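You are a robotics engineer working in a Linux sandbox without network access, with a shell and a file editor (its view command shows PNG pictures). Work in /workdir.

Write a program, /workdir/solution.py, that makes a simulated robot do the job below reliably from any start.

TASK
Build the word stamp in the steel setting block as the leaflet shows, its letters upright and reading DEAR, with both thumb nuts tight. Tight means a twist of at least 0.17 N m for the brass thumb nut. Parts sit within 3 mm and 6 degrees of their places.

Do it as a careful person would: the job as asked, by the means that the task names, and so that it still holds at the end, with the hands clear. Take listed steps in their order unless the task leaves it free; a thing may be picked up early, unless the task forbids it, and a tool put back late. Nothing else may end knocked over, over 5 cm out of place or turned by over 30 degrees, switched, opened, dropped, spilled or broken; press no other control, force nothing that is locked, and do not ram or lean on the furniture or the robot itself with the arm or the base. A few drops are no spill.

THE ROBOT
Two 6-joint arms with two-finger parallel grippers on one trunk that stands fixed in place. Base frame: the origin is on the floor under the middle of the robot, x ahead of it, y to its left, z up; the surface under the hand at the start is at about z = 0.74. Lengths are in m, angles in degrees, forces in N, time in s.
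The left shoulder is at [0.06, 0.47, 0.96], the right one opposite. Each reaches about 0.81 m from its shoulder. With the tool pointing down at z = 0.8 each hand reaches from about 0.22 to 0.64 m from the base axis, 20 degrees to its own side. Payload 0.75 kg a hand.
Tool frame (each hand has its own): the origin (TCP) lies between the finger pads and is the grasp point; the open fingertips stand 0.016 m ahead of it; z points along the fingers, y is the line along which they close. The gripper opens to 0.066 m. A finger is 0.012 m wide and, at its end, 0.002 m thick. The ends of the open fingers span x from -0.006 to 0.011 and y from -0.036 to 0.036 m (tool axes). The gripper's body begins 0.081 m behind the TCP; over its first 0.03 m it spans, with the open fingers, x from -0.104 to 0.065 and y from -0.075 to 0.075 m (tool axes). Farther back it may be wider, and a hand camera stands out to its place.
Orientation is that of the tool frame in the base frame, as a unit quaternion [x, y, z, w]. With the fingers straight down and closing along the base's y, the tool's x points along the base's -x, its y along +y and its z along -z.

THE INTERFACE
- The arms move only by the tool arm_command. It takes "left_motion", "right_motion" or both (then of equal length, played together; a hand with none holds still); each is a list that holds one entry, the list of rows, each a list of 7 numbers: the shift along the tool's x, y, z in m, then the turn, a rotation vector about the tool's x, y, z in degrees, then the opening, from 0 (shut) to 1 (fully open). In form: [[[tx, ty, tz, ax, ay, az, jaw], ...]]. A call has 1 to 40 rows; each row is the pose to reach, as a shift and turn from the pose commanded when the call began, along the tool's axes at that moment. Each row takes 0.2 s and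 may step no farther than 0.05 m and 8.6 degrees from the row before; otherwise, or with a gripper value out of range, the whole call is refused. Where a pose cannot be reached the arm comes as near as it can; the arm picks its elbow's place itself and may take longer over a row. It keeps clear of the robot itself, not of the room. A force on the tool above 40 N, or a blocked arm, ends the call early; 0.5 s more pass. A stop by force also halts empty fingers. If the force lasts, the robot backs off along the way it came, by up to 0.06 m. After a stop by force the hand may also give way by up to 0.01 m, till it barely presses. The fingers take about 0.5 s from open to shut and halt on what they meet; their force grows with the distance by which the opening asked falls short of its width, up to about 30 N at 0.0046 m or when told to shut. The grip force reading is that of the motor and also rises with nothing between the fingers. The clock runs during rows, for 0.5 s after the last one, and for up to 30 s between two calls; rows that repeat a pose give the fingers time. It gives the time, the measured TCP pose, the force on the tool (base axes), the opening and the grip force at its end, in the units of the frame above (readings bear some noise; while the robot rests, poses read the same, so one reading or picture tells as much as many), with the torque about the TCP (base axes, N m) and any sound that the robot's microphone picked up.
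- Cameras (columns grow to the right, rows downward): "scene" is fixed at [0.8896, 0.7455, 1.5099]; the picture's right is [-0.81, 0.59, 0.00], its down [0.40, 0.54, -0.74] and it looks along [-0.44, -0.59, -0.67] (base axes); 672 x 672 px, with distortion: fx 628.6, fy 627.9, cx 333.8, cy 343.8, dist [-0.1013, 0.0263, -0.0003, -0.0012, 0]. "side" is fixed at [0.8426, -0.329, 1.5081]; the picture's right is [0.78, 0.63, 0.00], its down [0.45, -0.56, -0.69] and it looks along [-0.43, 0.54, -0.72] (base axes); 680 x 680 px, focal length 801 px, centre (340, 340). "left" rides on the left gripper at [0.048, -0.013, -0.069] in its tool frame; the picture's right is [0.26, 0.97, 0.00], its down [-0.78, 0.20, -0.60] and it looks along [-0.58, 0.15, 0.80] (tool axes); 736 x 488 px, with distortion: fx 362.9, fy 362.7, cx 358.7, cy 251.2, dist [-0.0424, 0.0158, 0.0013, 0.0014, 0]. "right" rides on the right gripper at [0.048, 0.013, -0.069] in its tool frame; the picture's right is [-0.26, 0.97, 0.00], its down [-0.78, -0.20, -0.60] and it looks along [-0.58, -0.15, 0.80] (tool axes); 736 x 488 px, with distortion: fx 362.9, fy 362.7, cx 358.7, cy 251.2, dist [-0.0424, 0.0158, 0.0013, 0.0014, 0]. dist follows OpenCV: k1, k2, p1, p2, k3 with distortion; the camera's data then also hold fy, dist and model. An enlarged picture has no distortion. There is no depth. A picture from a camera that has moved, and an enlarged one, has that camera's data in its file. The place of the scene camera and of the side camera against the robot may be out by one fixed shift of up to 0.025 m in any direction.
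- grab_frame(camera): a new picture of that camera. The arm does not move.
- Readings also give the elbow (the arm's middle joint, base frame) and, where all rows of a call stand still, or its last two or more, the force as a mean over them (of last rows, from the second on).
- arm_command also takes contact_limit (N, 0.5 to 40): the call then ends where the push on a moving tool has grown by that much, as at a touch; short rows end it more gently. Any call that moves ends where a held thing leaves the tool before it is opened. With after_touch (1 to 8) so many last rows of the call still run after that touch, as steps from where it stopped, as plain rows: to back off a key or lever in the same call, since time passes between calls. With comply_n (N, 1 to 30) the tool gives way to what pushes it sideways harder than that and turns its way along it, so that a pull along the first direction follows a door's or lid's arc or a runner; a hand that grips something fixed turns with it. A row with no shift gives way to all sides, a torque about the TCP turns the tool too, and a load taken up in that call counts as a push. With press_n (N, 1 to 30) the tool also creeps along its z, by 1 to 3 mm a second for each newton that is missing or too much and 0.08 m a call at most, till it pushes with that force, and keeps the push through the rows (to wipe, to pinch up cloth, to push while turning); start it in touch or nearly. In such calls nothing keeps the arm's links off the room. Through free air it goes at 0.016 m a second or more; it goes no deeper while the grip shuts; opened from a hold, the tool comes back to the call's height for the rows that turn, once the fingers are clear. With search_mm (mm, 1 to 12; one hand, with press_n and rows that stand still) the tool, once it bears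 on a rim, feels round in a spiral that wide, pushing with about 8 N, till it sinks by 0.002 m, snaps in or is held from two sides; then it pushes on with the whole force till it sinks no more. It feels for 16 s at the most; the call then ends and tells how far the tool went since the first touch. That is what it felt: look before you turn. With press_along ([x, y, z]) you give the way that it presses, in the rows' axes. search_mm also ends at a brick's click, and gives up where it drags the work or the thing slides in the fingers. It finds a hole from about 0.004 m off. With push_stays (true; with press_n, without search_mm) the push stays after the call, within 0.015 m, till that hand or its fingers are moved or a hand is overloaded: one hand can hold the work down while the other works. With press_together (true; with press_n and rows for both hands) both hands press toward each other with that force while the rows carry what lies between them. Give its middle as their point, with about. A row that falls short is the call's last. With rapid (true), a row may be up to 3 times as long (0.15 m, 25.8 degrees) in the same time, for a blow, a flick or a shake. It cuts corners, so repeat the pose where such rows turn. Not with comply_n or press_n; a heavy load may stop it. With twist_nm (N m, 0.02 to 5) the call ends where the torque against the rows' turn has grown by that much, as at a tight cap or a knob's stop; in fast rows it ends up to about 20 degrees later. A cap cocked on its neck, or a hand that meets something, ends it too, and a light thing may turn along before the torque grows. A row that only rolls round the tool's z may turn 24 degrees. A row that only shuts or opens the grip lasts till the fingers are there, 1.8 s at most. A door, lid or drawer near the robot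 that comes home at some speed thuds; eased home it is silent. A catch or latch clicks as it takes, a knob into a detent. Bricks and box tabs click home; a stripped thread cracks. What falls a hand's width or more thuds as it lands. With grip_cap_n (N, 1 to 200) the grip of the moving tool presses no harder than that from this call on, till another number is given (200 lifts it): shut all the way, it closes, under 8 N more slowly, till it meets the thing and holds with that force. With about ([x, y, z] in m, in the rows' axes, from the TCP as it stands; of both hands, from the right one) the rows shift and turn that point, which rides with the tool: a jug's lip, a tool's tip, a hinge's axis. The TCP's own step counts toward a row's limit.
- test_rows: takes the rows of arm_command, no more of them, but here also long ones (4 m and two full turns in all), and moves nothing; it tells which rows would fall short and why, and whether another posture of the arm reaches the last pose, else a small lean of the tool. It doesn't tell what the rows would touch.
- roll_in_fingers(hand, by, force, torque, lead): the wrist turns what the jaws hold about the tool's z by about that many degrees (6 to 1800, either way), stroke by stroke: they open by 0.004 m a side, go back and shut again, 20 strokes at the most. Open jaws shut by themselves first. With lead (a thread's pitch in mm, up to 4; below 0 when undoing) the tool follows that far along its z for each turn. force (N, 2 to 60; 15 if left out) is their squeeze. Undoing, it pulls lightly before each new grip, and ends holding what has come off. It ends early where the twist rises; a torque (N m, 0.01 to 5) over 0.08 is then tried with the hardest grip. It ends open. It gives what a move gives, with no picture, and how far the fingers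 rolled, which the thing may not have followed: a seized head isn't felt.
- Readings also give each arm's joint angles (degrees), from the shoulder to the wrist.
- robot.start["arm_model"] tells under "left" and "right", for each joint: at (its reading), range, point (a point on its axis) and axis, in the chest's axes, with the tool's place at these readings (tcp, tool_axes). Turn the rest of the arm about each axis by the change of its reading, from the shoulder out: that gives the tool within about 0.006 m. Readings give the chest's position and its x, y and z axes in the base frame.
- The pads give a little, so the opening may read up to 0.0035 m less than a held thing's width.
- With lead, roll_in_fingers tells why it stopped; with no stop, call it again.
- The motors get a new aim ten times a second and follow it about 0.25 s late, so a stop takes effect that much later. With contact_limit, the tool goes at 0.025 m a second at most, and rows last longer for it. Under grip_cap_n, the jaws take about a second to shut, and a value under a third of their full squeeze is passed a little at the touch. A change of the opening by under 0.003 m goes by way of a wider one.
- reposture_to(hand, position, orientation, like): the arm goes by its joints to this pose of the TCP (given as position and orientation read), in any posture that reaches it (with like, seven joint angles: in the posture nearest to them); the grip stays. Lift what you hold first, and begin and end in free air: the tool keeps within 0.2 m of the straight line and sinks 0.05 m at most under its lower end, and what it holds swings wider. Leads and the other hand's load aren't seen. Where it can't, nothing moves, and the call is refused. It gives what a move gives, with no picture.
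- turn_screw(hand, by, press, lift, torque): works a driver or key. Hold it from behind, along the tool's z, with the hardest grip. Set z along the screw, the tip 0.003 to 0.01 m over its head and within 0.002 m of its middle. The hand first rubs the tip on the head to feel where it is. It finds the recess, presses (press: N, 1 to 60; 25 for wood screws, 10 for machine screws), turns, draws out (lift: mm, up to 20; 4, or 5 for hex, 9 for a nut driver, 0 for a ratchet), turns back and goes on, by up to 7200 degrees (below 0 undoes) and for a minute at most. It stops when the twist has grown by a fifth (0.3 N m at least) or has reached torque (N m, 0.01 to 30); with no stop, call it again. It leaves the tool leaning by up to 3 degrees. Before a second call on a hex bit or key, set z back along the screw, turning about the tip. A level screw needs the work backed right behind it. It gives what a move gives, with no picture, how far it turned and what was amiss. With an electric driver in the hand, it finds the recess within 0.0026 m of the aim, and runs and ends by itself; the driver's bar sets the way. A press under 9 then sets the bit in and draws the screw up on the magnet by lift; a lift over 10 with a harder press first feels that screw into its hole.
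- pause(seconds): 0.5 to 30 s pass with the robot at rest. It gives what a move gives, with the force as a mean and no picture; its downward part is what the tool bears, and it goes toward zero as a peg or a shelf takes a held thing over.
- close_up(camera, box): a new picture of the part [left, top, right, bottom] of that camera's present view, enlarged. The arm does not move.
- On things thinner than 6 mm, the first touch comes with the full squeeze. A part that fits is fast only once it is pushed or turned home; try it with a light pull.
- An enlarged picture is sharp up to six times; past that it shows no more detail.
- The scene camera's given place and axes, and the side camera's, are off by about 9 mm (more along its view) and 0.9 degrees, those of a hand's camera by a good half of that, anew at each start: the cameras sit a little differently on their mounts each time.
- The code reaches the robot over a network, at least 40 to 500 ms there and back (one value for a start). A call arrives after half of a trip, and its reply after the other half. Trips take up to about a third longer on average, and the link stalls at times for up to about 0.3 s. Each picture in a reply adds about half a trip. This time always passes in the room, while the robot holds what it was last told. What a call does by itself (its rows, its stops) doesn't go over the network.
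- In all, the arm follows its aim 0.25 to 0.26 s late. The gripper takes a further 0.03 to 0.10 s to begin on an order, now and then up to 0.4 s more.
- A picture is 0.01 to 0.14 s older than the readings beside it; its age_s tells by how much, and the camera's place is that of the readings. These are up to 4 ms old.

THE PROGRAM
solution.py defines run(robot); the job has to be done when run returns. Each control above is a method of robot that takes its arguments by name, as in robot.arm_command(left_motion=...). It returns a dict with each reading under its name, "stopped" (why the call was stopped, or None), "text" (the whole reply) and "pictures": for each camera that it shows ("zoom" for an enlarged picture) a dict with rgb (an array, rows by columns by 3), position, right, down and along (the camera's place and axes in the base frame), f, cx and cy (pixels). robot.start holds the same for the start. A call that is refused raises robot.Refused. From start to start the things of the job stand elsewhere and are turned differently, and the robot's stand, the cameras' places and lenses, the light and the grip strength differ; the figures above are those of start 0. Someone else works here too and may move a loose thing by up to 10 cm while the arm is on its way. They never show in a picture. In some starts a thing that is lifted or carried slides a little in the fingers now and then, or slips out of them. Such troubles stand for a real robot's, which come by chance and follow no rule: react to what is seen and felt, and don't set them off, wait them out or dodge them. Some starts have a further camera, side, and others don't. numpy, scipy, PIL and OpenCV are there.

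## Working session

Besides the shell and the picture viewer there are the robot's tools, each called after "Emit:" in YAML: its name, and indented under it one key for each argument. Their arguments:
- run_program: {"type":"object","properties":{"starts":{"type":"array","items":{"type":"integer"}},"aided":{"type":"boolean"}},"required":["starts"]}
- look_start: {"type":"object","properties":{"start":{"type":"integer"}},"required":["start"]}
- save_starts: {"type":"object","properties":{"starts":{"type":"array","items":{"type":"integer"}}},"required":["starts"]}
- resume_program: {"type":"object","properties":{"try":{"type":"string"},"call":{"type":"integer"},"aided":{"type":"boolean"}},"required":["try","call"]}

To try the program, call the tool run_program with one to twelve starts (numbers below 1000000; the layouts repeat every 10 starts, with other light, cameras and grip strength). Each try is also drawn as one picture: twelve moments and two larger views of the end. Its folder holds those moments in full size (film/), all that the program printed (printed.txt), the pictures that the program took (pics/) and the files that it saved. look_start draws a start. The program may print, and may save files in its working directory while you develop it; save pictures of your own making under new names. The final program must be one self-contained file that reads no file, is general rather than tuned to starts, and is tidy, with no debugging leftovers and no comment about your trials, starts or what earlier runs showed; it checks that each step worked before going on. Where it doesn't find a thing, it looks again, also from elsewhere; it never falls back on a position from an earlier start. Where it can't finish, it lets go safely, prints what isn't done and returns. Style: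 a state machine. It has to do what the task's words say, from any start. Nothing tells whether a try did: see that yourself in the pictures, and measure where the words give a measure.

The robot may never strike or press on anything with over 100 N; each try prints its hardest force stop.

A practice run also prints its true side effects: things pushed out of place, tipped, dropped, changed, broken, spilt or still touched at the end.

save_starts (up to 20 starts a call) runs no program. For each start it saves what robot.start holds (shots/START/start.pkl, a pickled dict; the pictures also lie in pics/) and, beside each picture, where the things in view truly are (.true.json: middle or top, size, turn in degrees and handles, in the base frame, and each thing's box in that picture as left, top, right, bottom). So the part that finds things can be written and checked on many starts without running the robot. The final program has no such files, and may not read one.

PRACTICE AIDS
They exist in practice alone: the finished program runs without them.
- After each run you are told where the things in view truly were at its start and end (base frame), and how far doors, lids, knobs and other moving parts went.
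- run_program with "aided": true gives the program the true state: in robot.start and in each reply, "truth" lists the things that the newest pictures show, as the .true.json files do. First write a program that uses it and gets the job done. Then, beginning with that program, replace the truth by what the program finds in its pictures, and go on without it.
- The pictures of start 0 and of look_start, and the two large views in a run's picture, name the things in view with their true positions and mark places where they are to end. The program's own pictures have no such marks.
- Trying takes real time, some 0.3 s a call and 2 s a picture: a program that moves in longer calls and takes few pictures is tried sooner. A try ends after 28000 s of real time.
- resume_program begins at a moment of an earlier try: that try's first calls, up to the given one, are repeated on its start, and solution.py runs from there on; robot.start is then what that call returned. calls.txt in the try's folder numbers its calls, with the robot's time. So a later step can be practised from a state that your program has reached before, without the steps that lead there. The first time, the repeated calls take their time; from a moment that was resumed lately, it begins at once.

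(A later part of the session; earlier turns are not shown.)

Emit:
run_program:
  starts: [202,203,204,205,206,207,208,209,210,211,212,213]

```text
start 202: the program ran to its end; ended at 1287 s after 607 calls; force stops 0; side effects: none; picture: runs/052_start202/film.png
truly, at the start (base frame, m): steel setting block middle [0.478, 0.066, 0.748], turned -94.0 degrees; letter frame middle [0.398, 0.099, 0.765], turned -82.0 degrees; letter block middle [0.457, -0.046, 0.756], turned -80.0 degrees; letter block middle [0.48, 0.241, 0.756], turned 50.0 degrees; letter block middle [0.394, 0.221, 0.756], turned 143.0 degrees; letter block middle [0.457, 0.192, 0.756], turned 176.0 degrees; red stamp handle middle [0.315, 0.123, 0.768], turned -101.0 degrees; brass thumb nut middle [0.394, -0.058, 0.747], turned -11.0 degrees; brass thumb nut middle [0.388, -0.124, 0.747], turned -10.0 degrees; stamp leaflet middle [0.366, 0.493, 0.873], turned -88.0 degrees; white end cap middle [0.315, -0.215, 0.75], turned 90.0 degrees; teal cipher disc middle [0.39, -0.205, 0.746], turned 12.0 degrees; used-up tape core middle [0.545, 0.22, 0.749], turned 90.0 degrees; yellow cipher disc middle [0.47, -0.205, 0.746], turned 137.0 degrees; ink pad lid middle [0.571, 0.31, 0.743], turned to 178.0 degrees (shut 0.0, open 178.0); steel knurled nut middle [0.312, -0.29, 0.747], turned 90.0 degrees
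truly, at the end (base frame, m): steel setting block middle [0.45, 0.092, 0.748], turned -94.0 degrees; letter frame middle [0.45, 0.091, 0.775], turned -95.0 degrees; letter block middle [0.452, 0.123, 0.763], turned -95.0 degrees; letter block middle [0.451, 0.102, 0.763], turned -95.0 degrees; letter block middle [0.449, 0.08, 0.763], turned -95.0 degrees; letter block middle [0.447, 0.059, 0.763], turned -95.0 degrees; red stamp handle middle [0.449, 0.091, 0.807], turned -95.0 degrees; brass thumb nut middle [0.445, 0.038, 0.795], turned 10.0 degrees; brass thumb nut middle [0.454, 0.145, 0.795], turned -160.0 degrees; stamp leaflet middle [0.366, 0.493, 0.873], turned -88.0 degrees; steel knurled nut middle [0.312, -0.29, 0.747], turned 90.0 degrees; maple bridge middle [0.33, -0.405, 0.745], turned -87.0 degrees; white end cap middle [0.315, -0.215, 0.75], turned 90.0 degrees; red cipher disc middle [0.39, -0.285, 0.746], turned -176.0 degrees; green iron foot middle [0.435, -0.405, 0.81], turned -90.0 degrees; teal cipher disc middle [0.39, -0.205, 0.746], turned 12.0 degrees
truly, parts that move: ink pad lid turns from 0 (shut) to 178 (open) degrees: 178 at the start, 178 to 178 on the way, 178 at the end
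The frame is put in place.
The letter D is put in place.
The letter E is put in place.
The letter A is put in place.
The letter R is put in place.
The handle is put in place.
The first nut is put in place.
The first nut is run down.
The second nut is put in place.
The twist on the second nut reads 0.21 N m, after 264 loose degrees.
The second nut is made snug.
The twist on the first nut reads 0.24 N m, after 210 loose degrees.
The first nut is tightened.
The twist on the second nut reads 0.30 N m, after 0 loose degrees.
The second nut is tightened.
The twist on the first nut reads 0.29 N m, after 0 loose degrees.
The first nut is tightened.

start 203: the program ran to its end; ended at 1240 s after 667 calls; force stops 0; side effects: none; picture: runs/052_start203/film.png
truly, at the start (base frame, m): steel setting block middle [0.485, 0.052, 0.748], turned -107.0 degrees; letter frame middle [0.391, 0.09, 0.765], turned -86.0 degrees; letter block middle [0.406, -0.097, 0.756], turned 71.0 degrees; letter block middle [0.438, 0.228, 0.756], turned -71.0 degrees; letter block middle [0.301, 0.188, 0.756], turned -160.0 degrees; letter block middle [0.491, 0.183, 0.756], turned 106.0 degrees; red stamp handle middle [0.309, 0.091, 0.768], turned 79.0 degrees; brass thumb nut middle [0.356, -0.07, 0.747], turned 106.0 degrees; brass thumb nut middle [0.351, -0.132, 0.747], turned 167.0 degrees; used-up tape core middle [0.545, 0.22, 0.749], turned 90.0 degrees; white end cap middle [0.315, -0.215, 0.75], turned 90.0 degrees; teal cipher disc middle [0.39, -0.205, 0.746], turned 12.0 degrees; stamp leaflet middle [0.387, 0.502, 0.873], turned -90.0 degrees; yellow cipher disc middle [0.47, -0.205, 0.746], turned 137.0 degrees; steel knurled nut middle [0.312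, -0.29, 0.747], turned 90.0 degrees; ink pad lid middle [0.571, 0.31, 0.743], turned to 178.0 degrees (shut 0.0, open 178.0)
truly, at the end (base frame, m): steel setting block middle [0.457, 0.078, 0.748], turned -106.0 degrees; letter frame middle [0.457, 0.079, 0.775], turned 74.0 degrees; letter block middle [0.466, 0.109, 0.763], turned -106.0 degrees; letter block middle [0.46, 0.089, 0.763], turned -106.0 degrees; letter block middle [0.454, 0.068, 0.763], turned -106.0 degrees; letter block middle [0.448, 0.048, 0.763], turned -106.0 degrees; red stamp handle middle [0.458, 0.079, 0.807], turned -106.0 degrees; brass thumb nut middle [0.472, 0.131, 0.795], turned -174.0 degrees; brass thumb nut middle [0.442, 0.027, 0.795], turned -40.0 degrees; stamp leaflet middle [0.387, 0.502, 0.873], turned -90.0 degrees; steel knurled nut middle [0.312, -0.29, 0.747], turned 90.0 degrees; maple bridge middle [0.33, -0.405, 0.745], turned -87.0 degrees; red cipher disc middle [0.39, -0.285, 0.746], turned -176.0 degrees; white end cap middle [0.315, -0.215, 0.75], turned 90.0 degrees; green iron foot middle [0.435, -0.405, 0.81], turned -90.0 degrees; teal cipher disc middle [0.39, -0.205, 0.746], turned 12.0 degrees
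truly, parts that move: ink pad lid turns from 0 (shut) to 178 (open) degrees: 178 at the start, 178 to 178 on the way, 178 at the end
The frame is put in place.
The letter D is put in place.
The letter E is put in place.
The letter A is put in place.
The letter R is put in place.
The handle is put in place.
The first nut is put in place.
The first nut is run down.
The second nut is put in place.
The twist on the second nut reads 0.21 N m, after 264 loose degrees.
The second nut is made snug.
The twist on the first nut reads 0.28 N m, after 342 loose degrees.
The first nut is tightened.
The twist on the second nut reads 0.29 N m, after 6 loose degrees.
The second nut is tightened.
The twist on the first nut reads 0.29 N m, after 0 loose degrees.
The first nut is tightened.

start 204: the program ran to its end; ended at 1204 s after 609 calls; force stops 0; side effects: none; picture: runs/052_start204/film.png
truly, at the start (base frame, m): steel setting block middle [0.497, 0.081, 0.748], turned -88.0 degrees; letter frame middle [0.393, 0.024, 0.765], turned -94.0 degrees; letter block middle [0.516, -0.072, 0.756], turned 40.0 degrees; letter block middle [0.369, 0.183, 0.756], turned 25.0 degrees; letter block middle [0.291, 0.137, 0.756], turned -59.0 degrees; letter block middle [0.374, 0.137, 0.756], turned 114.0 degrees; red stamp handle middle [0.312, 0.034, 0.768], turned 63.0 degrees; brass thumb nut middle [0.327, -0.171, 0.747], turned 82.0 degrees; brass thumb nut middle [0.459, -0.1, 0.747], turned 84.0 degrees; white end cap middle [0.315, -0.215, 0.75], turned 90.0 degrees; teal cipher disc middle [0.39, -0.205, 0.746], turned 12.0 degrees; yellow cipher disc middle [0.47, -0.205, 0.746], turned 137.0 degrees; steel knurled nut middle [0.312, -0.29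, 0.747], turned 90.0 degrees; red cipher disc middle [0.39, -0.285, 0.746], turned -176.0 degrees; pencil middle [0.621, -0.039, 0.827], turned 91.0 degrees; colored pencil middle [0.621, -0.031, 0.826], turned 90.0 degrees
truly, at the end (base frame, m): steel setting block middle [0.471, 0.104, 0.748], turned -89.0 degrees; letter frame middle [0.471, 0.104, 0.775], turned -90.0 degrees; letter block middle [0.471, 0.136, 0.763], turned -89.0 degrees; letter block middle [0.47, 0.115, 0.763], turned -90.0 degrees; letter block middle [0.47, 0.093, 0.763], turned -90.0 degrees; letter block middle [0.471, 0.071, 0.763], turned -90.0 degrees; red stamp handle middle [0.47, 0.104, 0.807], turned 90.0 degrees; brass thumb nut middle [0.471, 0.05, 0.795], turned 100.0 degrees; brass thumb nut middle [0.47, 0.158, 0.795], turned 110.0 degrees; stamp leaflet middle [0.377, 0.504, 0.873], turned -91.0 degrees; steel knurled nut middle [0.312, -0.29, 0.747], turned 90.0 degrees; maple bridge middle [0.33, -0.405, 0.745], turned -87.0 degrees; white end cap middle [0.315, -0.215, 0.75], turned 90.0 degrees; red cipher disc middle [0.39, -0.285, 0.746], turned -176.0 degrees; green iron foot middle [0.435, -0.405, 0.81], turned -90.0 degrees; teal cipher disc middle [0.39, -0.205, 0.746], turned 12.0 degrees
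truly, parts that move: ink pad lid turns from 0 (shut) to 178 (open) degrees: 178 at the start, 178 to 178 on the way, 178 at the end
The frame is put in place.
The letter D is put in place.
The letter E is put in place.
The letter A is put in place.
The letter R is put in place.
The handle is put in place.
The first nut is put in place.
The first nut is run down.
The second nut is put in place.
The twist on the second nut reads 0.19 N m, after 348 loose degrees.
The second nut is made snug.
The twist on the first nut reads 0.28 N m, after 210 loose degrees.
The first nut is tightened.
The twist on the second nut reads 0.37 N m, after 0 loose degrees.
The second nut is tightened.
The twist on the first nut reads 0.33 N m, after 0 loose degrees.
The first nut is tightened.

start 205: the program ran to its end; ended at 1199 s after 576 calls; force stops 0; side effects: none; picture: runs/052_start205/film.png
truly, at the start (base frame, m): steel setting block middle [0.463, 0.152, 0.748], turned -91.0 degrees; letter frame middle [0.363, 0.138, 0.765], turned -86.0 degrees; letter block middle [0.407, -0.083, 0.756], turned 69.0 degrees; letter block middle [0.296, 0.093, 0.756], turned 25.0 degrees; letter block middle [0.427, 0.283, 0.756], turned 115.0 degrees; letter block middle [0.39, 0.24, 0.756], turned 1.0 degrees; red stamp handle middle [0.302, -0.036, 0.768], turned -97.0 degrees; brass thumb nut middle [0.461, 0.028, 0.747], turned -142.0 degrees; brass thumb nut middle [0.367, -0.006, 0.747], turned -155.0 degrees; white end cap middle [0.315, -0.165, 0.75], turned 90.0 degrees; teal cipher disc middle [0.39, -0.155, 0.746], turned 12.0 degrees; yellow cipher disc middle [0.47, -0.155, 0.746], turned 137.0 degrees; steel knurled nut middle [0.312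, -0.24, 0.747], turned 90.0 degrees; red cipher disc middle [0.39, -0.235, 0.746], turned -176.0 degrees; purple cipher disc middle [0.47, -0.235, 0.746], turned -82.0 degrees; pencil middle [0.621, 0.01, 0.827], turned 91.0 degrees
truly, at the end (base frame, m): steel setting block middle [0.464, 0.151, 0.748], turned -92.0 degrees; letter frame middle [0.464, 0.151, 0.775], turned -93.0 degrees; letter block middle [0.465, 0.183, 0.763], turned -93.0 degrees; letter block middle [0.465, 0.161, 0.763], turned -93.0 degrees; letter block middle [0.463, 0.14, 0.763], turned -93.0 degrees; letter block middle [0.462, 0.119, 0.763], turned -93.0 degrees; red stamp handle middle [0.463, 0.151, 0.807], turned -93.0 degrees; brass thumb nut middle [0.466, 0.205, 0.795], turned -102.0 degrees; brass thumb nut middle [0.461, 0.097, 0.795], turned -134.0 degrees; maple bridge middle [0.33, -0.355, 0.745], turned -87.0 degrees; steel knurled nut middle [0.312, -0.24, 0.747], turned 90.0 degrees; stamp leaflet middle [0.381, 0.551, 0.873], turned -92.0 degrees; green iron foot middle [0.435, -0.355, 0.81], turned -90.0 degrees; red cipher disc middle [0.39, -0.235, 0.746], turned -176.0 degrees; brass post middle [0.472, -0.491, 0.799], turned 90.0 degrees; white end cap middle [0.315, -0.165, 0.75], turned 90.0 degrees
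truly, parts that move: ink pad lid turns from 0 (shut) to 178 (open) degrees: 178 at the start, 178 to 178 on the way, 178 at the end
The frame is put in place.
The letter D is put in place.
The letter E is put in place.
The letter A is put in place.
The letter R is put in place.
The handle is put in place.
The first nut is put in place.
The first nut is run down.
The second nut is put in place.
The twist on the second nut reads 0.25 N m, after 240 loose degrees.
The second nut is made snug.
The twist on the first nut reads 0.30 N m, after 324 loose degrees.
The first nut is tightened.
The twist on the second nut reads 0.34 N m, after 0 loose degrees.
The second nut is tightened.
The twist on the first nut reads 0.35 N m, after 0 loose degrees.
The first nut is tightened.

start 206: the program ran to its end; ended at 1243 s after 559 calls; force stops 0; side effects: none; picture: runs/052_start206/film.png
truly, at the start (base frame, m): steel setting block middle [0.474, 0.08, 0.748], turned -65.0 degrees; letter frame middle [0.367, 0.163, 0.765], turned -89.0 degrees; letter block middle [0.318, -0.09, 0.756], turned 80.0 degrees; letter block middle [0.312, 0.153, 0.756], turned -144.0 degrees; letter block middle [0.311, 0.249, 0.756], turned -99.0 degrees; letter block middle [0.501, 0.249, 0.756], turned -115.0 degrees; red stamp handle middle [0.292, 0.038, 0.768], turned -107.0 degrees; brass thumb nut middle [0.368, -0.029, 0.747], turned 172.0 degrees; brass thumb nut middle [0.318, -0.164, 0.747], turned -78.0 degrees; teal cipher disc middle [0.39, -0.205, 0.746], turned 12.0 degrees; white end cap middle [0.315, -0.215, 0.75], turned 90.0 degrees; yellow cipher disc middle [0.47, -0.205, 0.746], turned 137.0 degrees; red cipher disc middle [0.39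, -0.285, 0.746], turned -176.0 degrees; steel knurled nut middle [0.312, -0.29, 0.747], turned 90.0 degrees; purple cipher disc middle [0.47, -0.285, 0.746], turned -82.0 degrees; pencil middle [0.621, -0.04, 0.827], turned 91.0 degrees
truly, at the end (base frame, m): steel setting block middle [0.448, 0.105, 0.748], turned -65.0 degrees; letter frame middle [0.448, 0.105, 0.775], turned -65.0 degrees; letter block middle [0.435, 0.135, 0.763], turned -65.0 degrees; letter block middle [0.444, 0.115, 0.763], turned -66.0 degrees; letter block middle [0.453, 0.096, 0.763], turned -66.0 degrees; letter block middle [0.462, 0.076, 0.763], turned -66.0 degrees; red stamp handle middle [0.448, 0.105, 0.807], turned -65.0 degrees; brass thumb nut middle [0.471, 0.056, 0.795], turned -50.0 degrees; brass thumb nut middle [0.426, 0.154, 0.795], turned -51.0 degrees; stamp leaflet middle [0.387, 0.502, 0.873], turned -90.0 degrees; steel knurled nut middle [0.312, -0.29, 0.747], turned 90.0 degrees; maple bridge middle [0.33, -0.405, 0.745], turned -87.0 degrees; white end cap middle [0.315, -0.215, 0.75], turned 90.0 degrees; red cipher disc middle [0.39, -0.285, 0.746], turned -176.0 degrees; green iron foot middle [0.435, -0.405, 0.81], turned -90.0 degrees; teal cipher disc middle [0.39, -0.205, 0.746], turned 12.0 degrees
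truly, parts that move: ink pad lid turns from 0 (shut) to 178 (open) degrees: 178 at the start, 178 to 178 on the way, 178 at the end
The frame is put in place.
The letter D is put in place.
The letter E is put in place.
The letter A is put in place.
The letter R is put in place.
The handle is put in place.
The first nut is put in place.
The first nut is run down.
The second nut is put in place.
The twist on the second nut reads 0.16 N m, after 246 loose degrees.
The second nut is made snug.
The twist on the first nut reads 0.30 N m, after 300 loose degrees.
The first nut is tightened.
The twist on the second nut reads 0.31 N m, after 0 loose degrees.
The second nut is tightened.
The twist on the first nut reads 0.35 N m, after 0 loose degrees.
The first nut is tightened.

start 207: the program ran to its end; ended at 1249 s after 558 calls; force stops 0; side effects: none; picture: runs/052_start207/film.png
truly, at the start (base frame, m): steel setting block middle [0.484, 0.0, 0.748], turned 73.0 degrees; letter frame middle [0.376, -0.012, 0.765], turned -85.0 degrees; letter block middle [0.367, -0.132, 0.756], turned 178.0 degrees; letter block middle [0.457, 0.168, 0.756], turned -2.0 degrees; letter block middle [0.357, 0.22, 0.756], turned 70.0 degrees; letter block middle [0.32, 0.022, 0.756], turned -90.0 degrees; red stamp handle middle [0.298, 0.153, 0.768], turned 98.0 degrees; brass thumb nut middle [0.374, 0.097, 0.747], turned -16.0 degrees; brass thumb nut middle [0.293, -0.093, 0.747], turned 112.0 degrees; used-up tape core middle [0.545, 0.22, 0.749], turned 90.0 degrees; stamp leaflet middle [0.378, 0.492, 0.873], turned -93.0 degrees; white end cap middle [0.315, -0.215, 0.75], turned 90.0 degrees; ink pad lid middle [0.571, 0.31, 0.743],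 turned to 178.0 degrees (shut 0.0, open 178.0); teal cipher disc middle [0.39, -0.205, 0.746], turned 12.0 degrees; tape spool middle [0.617, 0.062, 0.784], turned 160.0 degrees; tape roll middle [0.621, 0.06, 0.783], turned 160.0 degrees
truly, at the end (base frame, m): steel setting block middle [0.454, 0.014, 0.748], turned 74.0 degrees; letter frame middle [0.454, 0.015, 0.775], turned -106.0 degrees; letter block middle [0.463, 0.045, 0.763], turned -106.0 degrees; letter block middle [0.456, 0.025, 0.763], turned -106.0 degrees; letter block middle [0.45, 0.004, 0.763], turned -106.0 degrees; letter block middle [0.444, -0.016, 0.763], turned -106.0 degrees; red stamp handle middle [0.454, 0.015, 0.807], turned -106.0 degrees; brass thumb nut middle [0.469, 0.066, 0.795], turned -25.0 degrees; brass thumb nut middle [0.438, -0.037, 0.795], turned -154.0 degrees; stamp leaflet middle [0.378, 0.492, 0.873], turned -93.0 degrees; steel knurled nut middle [0.312, -0.29, 0.747], turned 90.0 degrees; maple bridge middle [0.33, -0.405, 0.745], turned -87.0 degrees; white end cap middle [0.315, -0.215, 0.75], turned 90.0 degrees; red cipher disc middle [0.39, -0.285, 0.746], turned -176.0 degrees; green iron foot middle [0.435, -0.405, 0.81], turned -90.0 degrees; teal cipher disc middle [0.39, -0.205, 0.746], turned 12.0 degrees
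truly, parts that move: ink pad lid turns from 0 (shut) to 178 (open) degrees: 178 at the start, 178 to 178 on the way, 178 at the end
The frame is put in place.
The letter D is put in place.
The letter E is put in place.
The letter A is put in place.
The letter R is put in place.
The handle is put in place.
The first nut is put in place.
The first nut is run down.
The second nut is put in place.
The twist on the second nut reads 0.15 N m, after 366 loose degrees.
The second nut is made snug.
The twist on the first nut reads 0.27 N m, after 234 loose degrees.
The first nut is tightened.
The twist on the second nut reads 0.38 N m, after 6 loose degrees.
The second nut is tightened.
The twist on the first nut reads 0.27 N m, after 0 loose degrees.
The first nut is tightened.

start 208: the program ran to its end; ended at 1980 s after 912 calls; force stops 0; side effects: none; picture: runs/052_start208/film.png
truly, at the start (base frame, m): steel setting block middle [0.426, 0.14, 0.748], turned -123.0 degrees; letter frame middle [0.292, -0.003, 0.765], turned -77.0 degrees; letter block middle [0.395, 0.329, 0.756], turned 22.0 degrees; letter block middle [0.502, 0.303, 0.756], turned -89.0 degrees; letter block middle [0.32, 0.335, 0.756], turned -1.0 degrees; letter block middle [0.418, 0.258, 0.756], turned 48.0 degrees; red stamp handle middle [0.299, 0.215, 0.768], turned -84.0 degrees; brass thumb nut middle [0.412, 0.015, 0.747], turned -77.0 degrees; brass thumb nut middle [0.517, -0.003, 0.747], turned 36.0 degrees; white end cap middle [0.315, -0.115, 0.75], turned 90.0 degrees; teal cipher disc middle [0.39, -0.105, 0.746], turned 12.0 degrees; steel knurled nut middle [0.312, -0.19, 0.747], turned 90.0 degrees; yellow cipher disc middle [0.47, -0.105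, 0.746], turned 137.0 degrees; stamp leaflet middle [0.367, 0.595, 0.873], turned -91.0 degrees; red cipher disc middle [0.39, -0.185, 0.746], turned -176.0 degrees; used-up tape core middle [0.545, 0.32, 0.749], turned 90.0 degrees
truly, at the end (base frame, m): steel setting block middle [0.445, 0.125, 0.748], turned -141.0 degrees; letter frame middle [0.445, 0.08, 0.768], turned -141.0 degrees; letter block middle [0.468, 0.104, 0.769], turned -142.0 degrees; letter block middle [0.45, 0.093, 0.77], turned -139.0 degrees; letter block middle [0.431, 0.081, 0.772], turned -140.0 degrees; letter block middle [0.413, 0.069, 0.773], turned -141.0 degrees; red stamp handle middle [0.465, 0.05, 0.757], turned -147.0 degrees; brass thumb nut middle [0.415, 0.031, 0.763], turned -154.0 degrees; brass thumb nut middle [0.485, 0.157, 0.756], turned 152.0 degrees; maple bridge middle [0.33, -0.305, 0.745], turned -87.0 degrees; brass post middle [0.472, -0.441, 0.799], turned 90.0 degrees; steel knurled nut middle [0.312, -0.19, 0.747], turned 90.0 degrees; green iron foot middle [0.435, -0.305, 0.81], turned -90.0 degrees; white cipher disc middle [0.39, -0.455, 0.746], turned -129.0 degrees; brass post middle [0.472, -0.489, 0.799], turned 90.0 degrees; stamp leaflet middle [0.367, 0.595, 0.873], turned -91.0 degrees
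truly, parts that move: ink pad lid turns from 0 (shut) to 178 (open) degrees: 178 at the start, 178 to 178 on the way, 178 at the end
The frame is put in place.
The letter D is put in place.
The letter E is put in place.
The letter A is put in place.
The letter R is put in place.
The handle is put in place.
The first nut is put in place.
The first nut is run down.
insert: the left arm was stopped: stopped in row 27 (left hand): the held thing left the tool; the commanded pose is now the measured one
pick: the second nut is not where it was
set_down: the left arm was stopped: stopped in row 10 (left hand): the held thing left the tool; the commanded pose is now the measured one
The second nut is put in place.
screw: the fingers do not come to rest round the second nut
screw: the fingers do not come to rest round the second nut
pick: the fingers do not get down to the second nut
pick: the fingers do not get down to the second nut
pick: the second nut is not where it was
verify: the second nut is not where it was left
choose: there is no way to get at the second nut
choose: there is no way to get at the second nut
choose: there is no way to get at the second nut
choose: there is no way to get at the second nut
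Not done: the second nut is not put in place.
Not done: the second nut is not made snug.
Not done: the first nut is not tightened.
Not done: the second nut is not tightened.

start 209: the program ran to its end; ended at 1229 s after 589 calls; force stops 0; side effects: none; picture: runs/052_start209/film.png
truly, at the start (base frame, m): steel setting block middle [0.455, 0.17, 0.748], turned -90.0 degrees; letter frame middle [0.369, 0.102, 0.765], turned -89.0 degrees; letter block middle [0.516, 0.213, 0.756], turned -138.0 degrees; letter block middle [0.376, 0.332, 0.756], turned 151.0 degrees; letter block middle [0.418, 0.019, 0.756], turned -170.0 degrees; letter block middle [0.492, 0.293, 0.756], turned 28.0 degrees; red stamp handle middle [0.307, 0.214, 0.768], turned -98.0 degrees; brass thumb nut middle [0.383, -0.03, 0.747], turned 19.0 degrees; brass thumb nut middle [0.489, 0.012, 0.747], turned -103.0 degrees; white end cap middle [0.315, -0.115, 0.75], turned 90.0 degrees; teal cipher disc middle [0.39, -0.105, 0.746], turned 12.0 degrees; steel knurled nut middle [0.312, -0.19, 0.747], turned 90.0 degrees; red cipher disc middle [0.39, -0.185, 0.746], turned -176.0 degrees; yellow cipher disc middle [0.47, -0.105, 0.746], turned 137.0 degrees; purple cipher disc middle [0.47, -0.185, 0.746], turned -82.0 degrees; used-up tape core middle [0.545, 0.32, 0.749], turned 90.0 degrees
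truly, at the end (base frame, m): steel setting block middle [0.455, 0.17, 0.748], turned -90.0 degrees; letter frame middle [0.455, 0.17, 0.775], turned -91.0 degrees; letter block middle [0.455, 0.203, 0.763], turned -91.0 degrees; letter block middle [0.455, 0.181, 0.763], turned -91.0 degrees; letter block middle [0.455, 0.159, 0.763], turned -90.0 degrees; letter block middle [0.454, 0.138, 0.763], turned -91.0 degrees; red stamp handle middle [0.455, 0.17, 0.807], turned -91.0 degrees; brass thumb nut middle [0.454, 0.116, 0.795], turned -44.0 degrees; brass thumb nut middle [0.455, 0.224, 0.795], turned 65.0 degrees; maple bridge middle [0.33, -0.305, 0.745], turned -87.0 degrees; brass post middle [0.472, -0.441, 0.799], turned 90.0 degrees; green iron foot middle [0.435, -0.305, 0.81], turned -90.0 degrees; steel knurled nut middle [0.312, -0.19, 0.747], turned 90.0 degrees; white cipher disc middle [0.39, -0.455, 0.746], turned -129.0 degrees; brass post middle [0.472, -0.489, 0.799], turned 90.0 degrees; stamp leaflet middle [0.367, 0.587, 0.873], turned -94.0 degrees
truly, parts that move: ink pad lid turns from 0 (shut) to 178 (open) degrees: 178 at the start, 178 to 178 on the way, 178 at the end
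The frame is put in place.
The letter D is put in place.
The letter E is put in place.
The letter A is put in place.
The letter R is put in place.
The handle is put in place.
The first nut is put in place.
The first nut is run down.
The second nut is put in place.
The twist on the second nut reads 0.19 N m, after 282 loose degrees.
The second nut is made snug.
The twist on the first nut reads 0.31 N m, after 390 loose degrees.
The first nut is tightened.
The twist on the second nut reads 0.28 N m, after 6 loose degrees.
The second nut is tightened.
The twist on the first nut reads 0.36 N m, after 0 loose degrees.
The first nut is tightened.

start 210: the program ran to its end; ended at 1360 s after 711 calls; force stops 0; side effects: none; picture: runs/052_start210/film.png
truly, at the start (base frame, m): steel setting block middle [0.481, 0.105, 0.748], turned -102.0 degrees; letter frame middle [0.368, 0.099, 0.765], turned 87.0 degrees; letter block middle [0.478, 0.227, 0.756], turned -171.0 degrees; letter block middle [0.331, -0.166, 0.756], turned -86.0 degrees; letter block middle [0.314, 0.216, 0.756], turned 6.0 degrees; letter block middle [0.297, -0.02, 0.756], turned -150.0 degrees; red stamp handle middle [0.493, -0.062, 0.768], turned 17.0 degrees; brass thumb nut middle [0.442, -0.136, 0.747], turned -88.0 degrees; brass thumb nut middle [0.289, 0.085, 0.747], turned -176.0 degrees; stamp leaflet middle [0.39, 0.479, 0.873], turned -90.0 degrees; white end cap middle [0.315, -0.215, 0.75], turned 90.0 degrees; used-up tape core middle [0.545, 0.22, 0.749], turned 90.0 degrees; teal cipher disc middle [0.39, -0.205, 0.746], turned 12.0 degrees; ink pad lid middle [0.571, 0.31, 0.743], turned to 178.0 degrees (shut 0.0, open 178.0); steel knurled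 nut middle [0.312, -0.29, 0.747], turned 90.0 degrees; yellow cipher disc middle [0.47, -0.205, 0.746], turned 137.0 degrees
truly, at the end (base frame, m): steel setting block middle [0.471, 0.112, 0.748], turned -102.0 degrees; letter frame middle [0.471, 0.112, 0.775], turned 77.0 degrees; letter block middle [0.479, 0.143, 0.763], turned -103.0 degrees; letter block middle [0.474, 0.122, 0.763], turned -103.0 degrees; letter block middle [0.469, 0.101, 0.763], turned -103.0 degrees; letter block middle [0.464, 0.08, 0.763], turned -103.0 degrees; red stamp handle middle [0.471, 0.112, 0.807], turned 77.0 degrees; brass thumb nut middle [0.483, 0.164, 0.795], turned -48.0 degrees; brass thumb nut middle [0.46, 0.059, 0.796], turned -71.0 degrees; stamp leaflet middle [0.39, 0.479, 0.873], turned -90.0 degrees; steel knurled nut middle [0.312, -0.29, 0.747], turned 90.0 degrees; maple bridge middle [0.33, -0.405, 0.745], turned -87.0 degrees; white end cap middle [0.315, -0.215, 0.75], turned 90.0 degrees; red cipher disc middle [0.39, -0.285, 0.746], turned -176.0 degrees; green iron foot middle [0.435, -0.405, 0.81], turned -90.0 degrees; teal cipher disc middle [0.39, -0.205, 0.746], turned 12.0 degrees
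truly, parts that move: ink pad lid turns from 0 (shut) to 178 (open) degrees: 178 at the start, 178 to 178 on the way, 178 at the end
The frame is put in place.
The letter D is put in place.
The letter E is put in place.
The letter A is put in place.
pick: the letter R is not where it was
The letter R is put in place.
set_down: the right arm was stopped: stopped in row 9 (right hand): the held thing left the tool; the commanded pose is now the measured one
set_down: the right arm was stopped: stopped in row 10 (right hand): the held thing left the tool; the commanded pose is now the measured one
The handle is put in place.
The first nut is put in place.
The first nut is run down.
The second nut is put in place.
The twist on the second nut reads 0.20 N m, after 474 loose degrees.
The second nut is made snug.
The twist on the first nut reads 0.27 N m, after 60 loose degrees.
The first nut is tightened.
The twist on the second nut reads 0.35 N m, after 0 loose degrees.
The second nut is tightened.
The twist on the first nut reads 0.28 N m, after 6 loose degrees.
The first nut is tightened.

start 211: the program ran to its end; ended at 1190 s after 579 calls; force stops 0; side effects: none; picture: runs/052_start211/film.png
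truly, at the start (base frame, m): steel setting block middle [0.456, 0.107, 0.748], turned -94.0 degrees; letter frame middle [0.28, -0.066, 0.765], turned -71.0 degrees; letter block middle [0.45, -0.036, 0.756], turned 113.0 degrees; letter block middle [0.439, 0.238, 0.756], turned -27.0 degrees; letter block middle [0.49, 0.248, 0.756], turned -174.0 degrees; letter block middle [0.44, 0.286, 0.756], turned -19.0 degrees; red stamp handle middle [0.308, 0.11, 0.768], turned -100.0 degrees; brass thumb nut middle [0.319, 0.267, 0.747], turned -33.0 degrees; brass thumb nut middle [0.372, 0.214, 0.747], turned -50.0 degrees; teal cipher disc middle [0.39, -0.155, 0.746], turned 12.0 degrees; white end cap middle [0.315, -0.165, 0.75], turned 90.0 degrees; used-up tape core middle [0.545, 0.27, 0.749], turned 90.0 degrees; yellow cipher disc middle [0.47, -0.155, 0.746], turned 137.0 degrees; stamp leaflet middle [0.378, 0.535, 0.873], turned -88.0 degrees; pencil middle [0.621, 0.011, 0.827], turned 91.0 degrees; colored pencil middle [0.621, 0.027, 0.827], turned 89.0 degrees
truly, at the end (base frame, m): steel setting block middle [0.456, 0.107, 0.748], turned -94.0 degrees; letter frame middle [0.456, 0.107, 0.775], turned -95.0 degrees; letter block middle [0.458, 0.139, 0.763], turned -95.0 degrees; letter block middle [0.456, 0.118, 0.763], turned -94.0 degrees; letter block middle [0.455, 0.097, 0.763], turned -95.0 degrees; letter block middle [0.453, 0.075, 0.763], turned -95.0 degrees; red stamp handle middle [0.456, 0.107, 0.807], turned -94.0 degrees; brass thumb nut middle [0.46, 0.161, 0.795], turned 142.0 degrees; brass thumb nut middle [0.451, 0.053, 0.795], turned -114.0 degrees; maple bridge middle [0.33, -0.355, 0.745], turned -87.0 degrees;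 steel knurled nut middle [0.312, -0.24, 0.747], turned 90.0 degrees; stamp leaflet middle [0.378, 0.535, 0.873], turned -88.0 degrees; green iron foot middle [0.435, -0.355, 0.81], turned -90.0 degrees; red cipher disc middle [0.39, -0.235, 0.746], turned -176.0 degrees; brass post middle [0.472, -0.491, 0.799], turned 90.0 degrees; white end cap middle [0.315, -0.165, 0.75], turned 90.0 degrees
truly, parts that move: ink pad lid turns from 0 (shut) to 178 (open) degrees: 178 at the start, 178 to 178 on the way, 178 at the end
insert: the left arm was stopped: stopped in row 9 (left hand): the held thing left the tool; the commanded pose is now the measured one
The frame is put in place.
The letter D is put in place.
The letter E is put in place.
The letter A is put in place.
The letter R is put in place.
The handle is put in place.
The first nut is put in place.
The first nut is run down.
The second nut is put in place.
The twist on the second nut reads 0.15 N m, after 228 loose degrees.
The second nut is made snug.
The twist on the first nut reads 0.28 N m, after 270 loose degrees.
The first nut is tightened.
The twist on the second nut reads 0.33 N m, after 0 loose degrees.
The second nut is tightened.
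The twist on the first nut reads 0.34 N m, after 0 loose degrees.
The first nut is tightened.

start 212: the program ran to its end; ended at 1345 s after 640 calls; force stops 0; side effects: none; picture: runs/052_start212/film.png
truly, at the start (base frame, m): steel setting block middle [0.479, 0.066, 0.748], turned -94.0 degrees; letter frame middle [0.399, 0.099, 0.765], turned -82.0 degrees; letter block middle [0.457, -0.047, 0.756], turned -80.0 degrees; letter block middle [0.48, 0.241, 0.756], turned 49.0 degrees; letter block middle [0.394, 0.221, 0.756], turned 143.0 degrees; letter block middle [0.457, 0.192, 0.756], turned 176.0 degrees; red stamp handle middle [0.315, 0.123, 0.768], turned -101.0 degrees; brass thumb nut middle [0.394, -0.058, 0.747], turned -11.0 degrees; brass thumb nut middle [0.388, -0.124, 0.747], turned -10.0 degrees; white end cap middle [0.315, -0.215, 0.75], turned 90.0 degrees; teal cipher disc middle [0.39, -0.205, 0.746], turned 12.0 degrees; yellow cipher disc middle [0.47, -0.205, 0.746], turned 137.0 degrees; steel knurled nut middle [0.312, -0.29, 0.747], turned 90.0 degrees; red cipher disc middle [0.39, -0.285, 0.746], turned -176.0 degrees; purple cipher disc middle [0.47, -0.285, 0.746], turned -82.0 degrees; pencil middle [0.621, -0.04, 0.827], turned 91.0 degrees
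truly, at the end (base frame, m): steel setting block middle [0.452, 0.089, 0.748], turned -94.0 degrees; letter frame middle [0.451, 0.089, 0.775], turned -94.0 degrees; letter block middle [0.454, 0.121, 0.763], turned -94.0 degrees; letter block middle [0.452, 0.1, 0.763], turned -94.0 degrees; letter block middle [0.45, 0.079, 0.763], turned -94.0 degrees; letter block middle [0.449, 0.057, 0.763], turned -95.0 degrees; red stamp handle middle [0.451, 0.089, 0.807], turned -94.0 degrees; brass thumb nut middle [0.455, 0.143, 0.795], turned -78.0 degrees; brass thumb nut middle [0.447, 0.036, 0.795], turned 1.0 degrees; stamp leaflet middle [0.367, 0.493, 0.873], turned -88.0 degrees; steel knurled nut middle [0.312, -0.29, 0.747], turned 90.0 degrees; maple bridge middle [0.33, -0.405, 0.745], turned -87.0 degrees; white end cap middle [0.315, -0.215, 0.75], turned 90.0 degrees; red cipher disc middle [0.39, -0.285, 0.746], turned -176.0 degrees; green iron foot middle [0.435, -0.405, 0.81], turned -90.0 degrees; teal cipher disc middle [0.39, -0.205, 0.746], turned 12.0 degrees
truly, parts that move: ink pad lid turns from 0 (shut) to 178 (open) degrees: 178 at the start, 178 to 178 on the way, 178 at the end
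The frame is put in place.
The letter D is put in place.
The letter E is put in place.
The letter A is put in place.
The letter R is put in place.
The handle is put in place.
The first nut is put in place.
The first nut is run down.
The second nut is put in place.
The twist on the second nut reads 0.20 N m, after 354 loose degrees.
The second nut is made snug.
The twist on the first nut reads 0.30 N m, after 192 loose degrees.
The first nut is tightened.
The twist on the second nut reads 0.30 N m, after 6 loose degrees.
The second nut is tightened.
The twist on the first nut reads 0.28 N m, after 0 loose degrees.
The first nut is tightened.

start 213: the program ran to its end; ended at 1271 s after 580 calls; force stops 0; side effects: none; picture: runs/052_start213/film.png
truly, at the start (base frame, m): steel setting block middle [0.485, 0.053, 0.748], turned -107.0 degrees; letter frame middle [0.391, 0.09, 0.765], turned -86.0 degrees; letter block middle [0.406, -0.097, 0.756], turned 71.0 degrees; letter block middle [0.438, 0.228, 0.756], turned -71.0 degrees; letter block middle [0.301, 0.188, 0.756], turned -160.0 degrees; letter block middle [0.491, 0.183, 0.756], turned 107.0 degrees; red stamp handle middle [0.309, 0.091, 0.768], turned 79.0 degrees; brass thumb nut middle [0.356, -0.07, 0.747], turned 106.0 degrees; brass thumb nut middle [0.351, -0.132, 0.747], turned 167.0 degrees; white end cap middle [0.315, -0.215, 0.75], turned 90.0 degrees; teal cipher disc middle [0.39, -0.205, 0.746], turned 12.0 degrees; yellow cipher disc middle [0.47, -0.205, 0.746], turned 137.0 degrees; steel knurled nut middle [0.312, -0.29, 0.747], turned 90.0 degrees; red cipher disc middle [0.39, -0.285, 0.746], turned -176.0 degrees; purple cipher disc middle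 [0.47, -0.285, 0.746], turned -82.0 degrees; pencil middle [0.621, -0.039, 0.827], turned 91.0 degrees
truly, at the end (base frame, m): steel setting block middle [0.463, 0.024, 0.748], turned -107.0 degrees; letter frame middle [0.464, 0.024, 0.775], turned -107.0 degrees; letter block middle [0.473, 0.055, 0.763], turned -108.0 degrees; letter block middle [0.467, 0.034, 0.763], turned -107.0 degrees; letter block middle [0.46, 0.014, 0.763], turned -107.0 degrees; letter block middle [0.454, -0.007, 0.763], turned -107.0 degrees; red stamp handle middle [0.464, 0.024, 0.807], turned 73.0 degrees; brass thumb nut middle [0.48, 0.076, 0.795], turned -59.0 degrees; brass thumb nut middle [0.447, -0.027, 0.795], turned 43.0 degrees; steel knurled nut middle [0.312, -0.29, 0.747], turned 90.0 degrees; stamp leaflet middle [0.387, 0.502, 0.873], turned -90.0 degrees; maple bridge middle [0.33, -0.405, 0.745], turned -87.0 degrees; white end cap middle [0.315, -0.215, 0.75], turned 90.0 degrees; red cipher disc middle [0.39, -0.285, 0.746], turned -176.0 degrees; green iron foot middle [0.435, -0.405, 0.81], turned -90.0 degrees; teal cipher disc middle [0.39, -0.205, 0.746], turned 12.0 degrees
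truly, parts that move: ink pad lid turns from 0 (shut) to 178 (open) degrees: 178 at the start, 178 to 178 on the way, 178 at the end
The frame is put in place.
The letter D is put in place.
The letter E is put in place.
The letter A is put in place.
The letter R is put in place.
The handle is put in place.
The first nut is put in place.
The first nut is run down.
The second nut is put in place.
The twist on the second nut reads 0.26 N m, after 264 loose degrees.
The second nut is made snug.
The twist on the first nut reads 0.28 N m, after 300 loose degrees.
The first nut is tightened.
The twist on the second nut reads 0.30 N m, after 0 loose degrees.
The second nut is tightened.
The twist on the first nut reads 0.28 N m, after 0 loose degrees.
The first nut is tightened.
```

View /workdir/runs/052_start208/film.png

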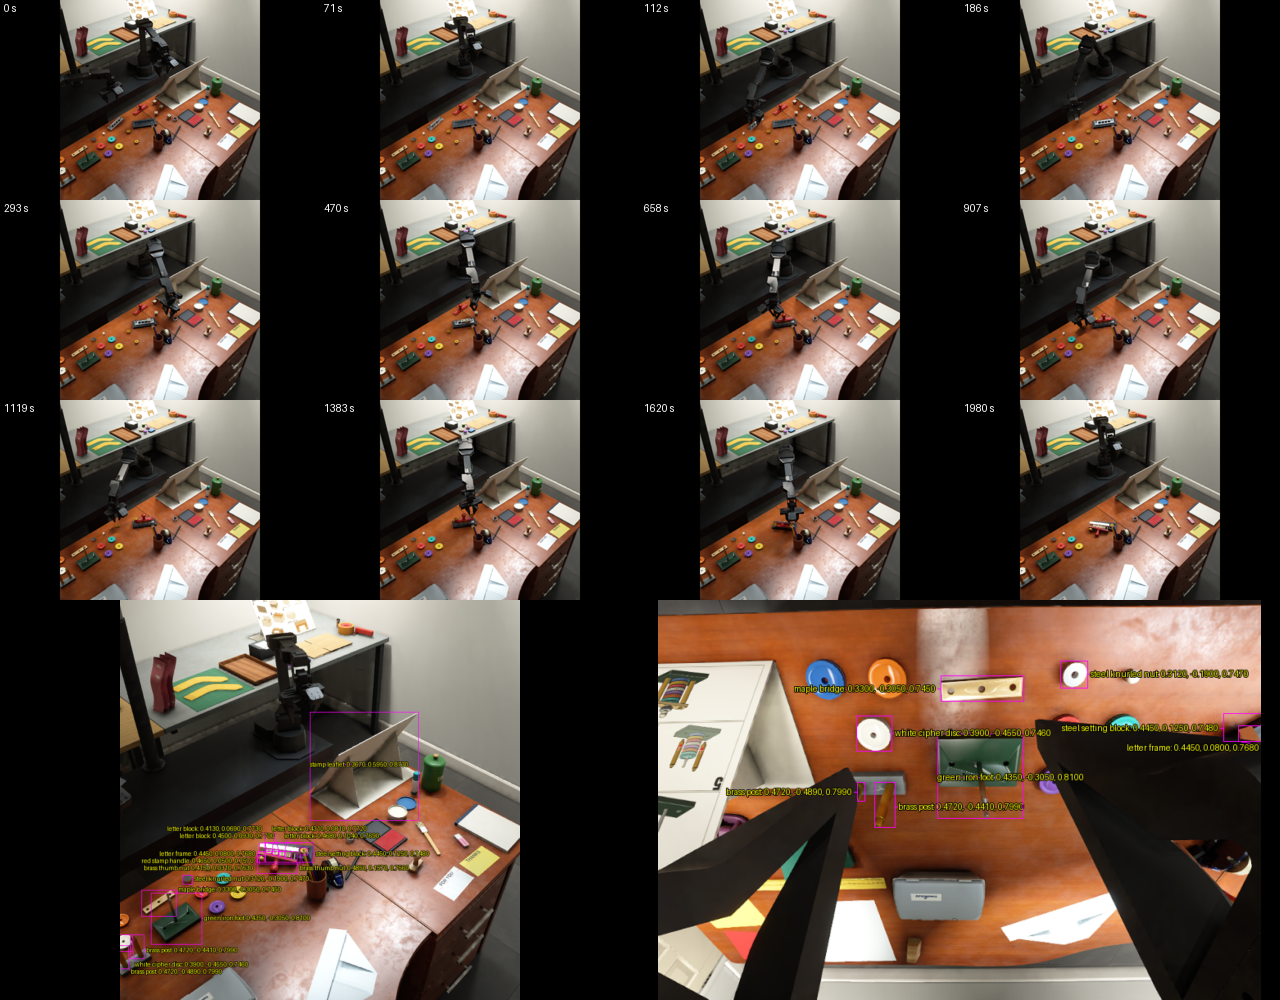

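```bash
cd /workdir; cp solution.py solution_052.py; ls runs/052_start208 runs/052_start208/film; ls runs/052_start208/pics | wc -l; wc runs/052_start208/calls.txt; sed -n 1,5p runs/052_start208/calls.txt | cut -c1-300
```

```text
runs/052_start208:
calls.txt
film
film.png
pics
printed.txt
solution.py

runs/052_start208/film:
00_0s.png
01_71s.png
02_112s.png
03_186s.png
04_293s.png
05_470s.png
06_658s.png
07_907s.png
08_1119s.png
09_1383s.png
10_1620s.png
11_1980s.png
334
  912  3648 22075 runs/052_start208/calls.txt
1 1.2 s reposture_to
2 3.0 s reposture_to
3 4.2 s reposture_to
4 7.0 s reposture_to
5 11.2 s arm_command
```

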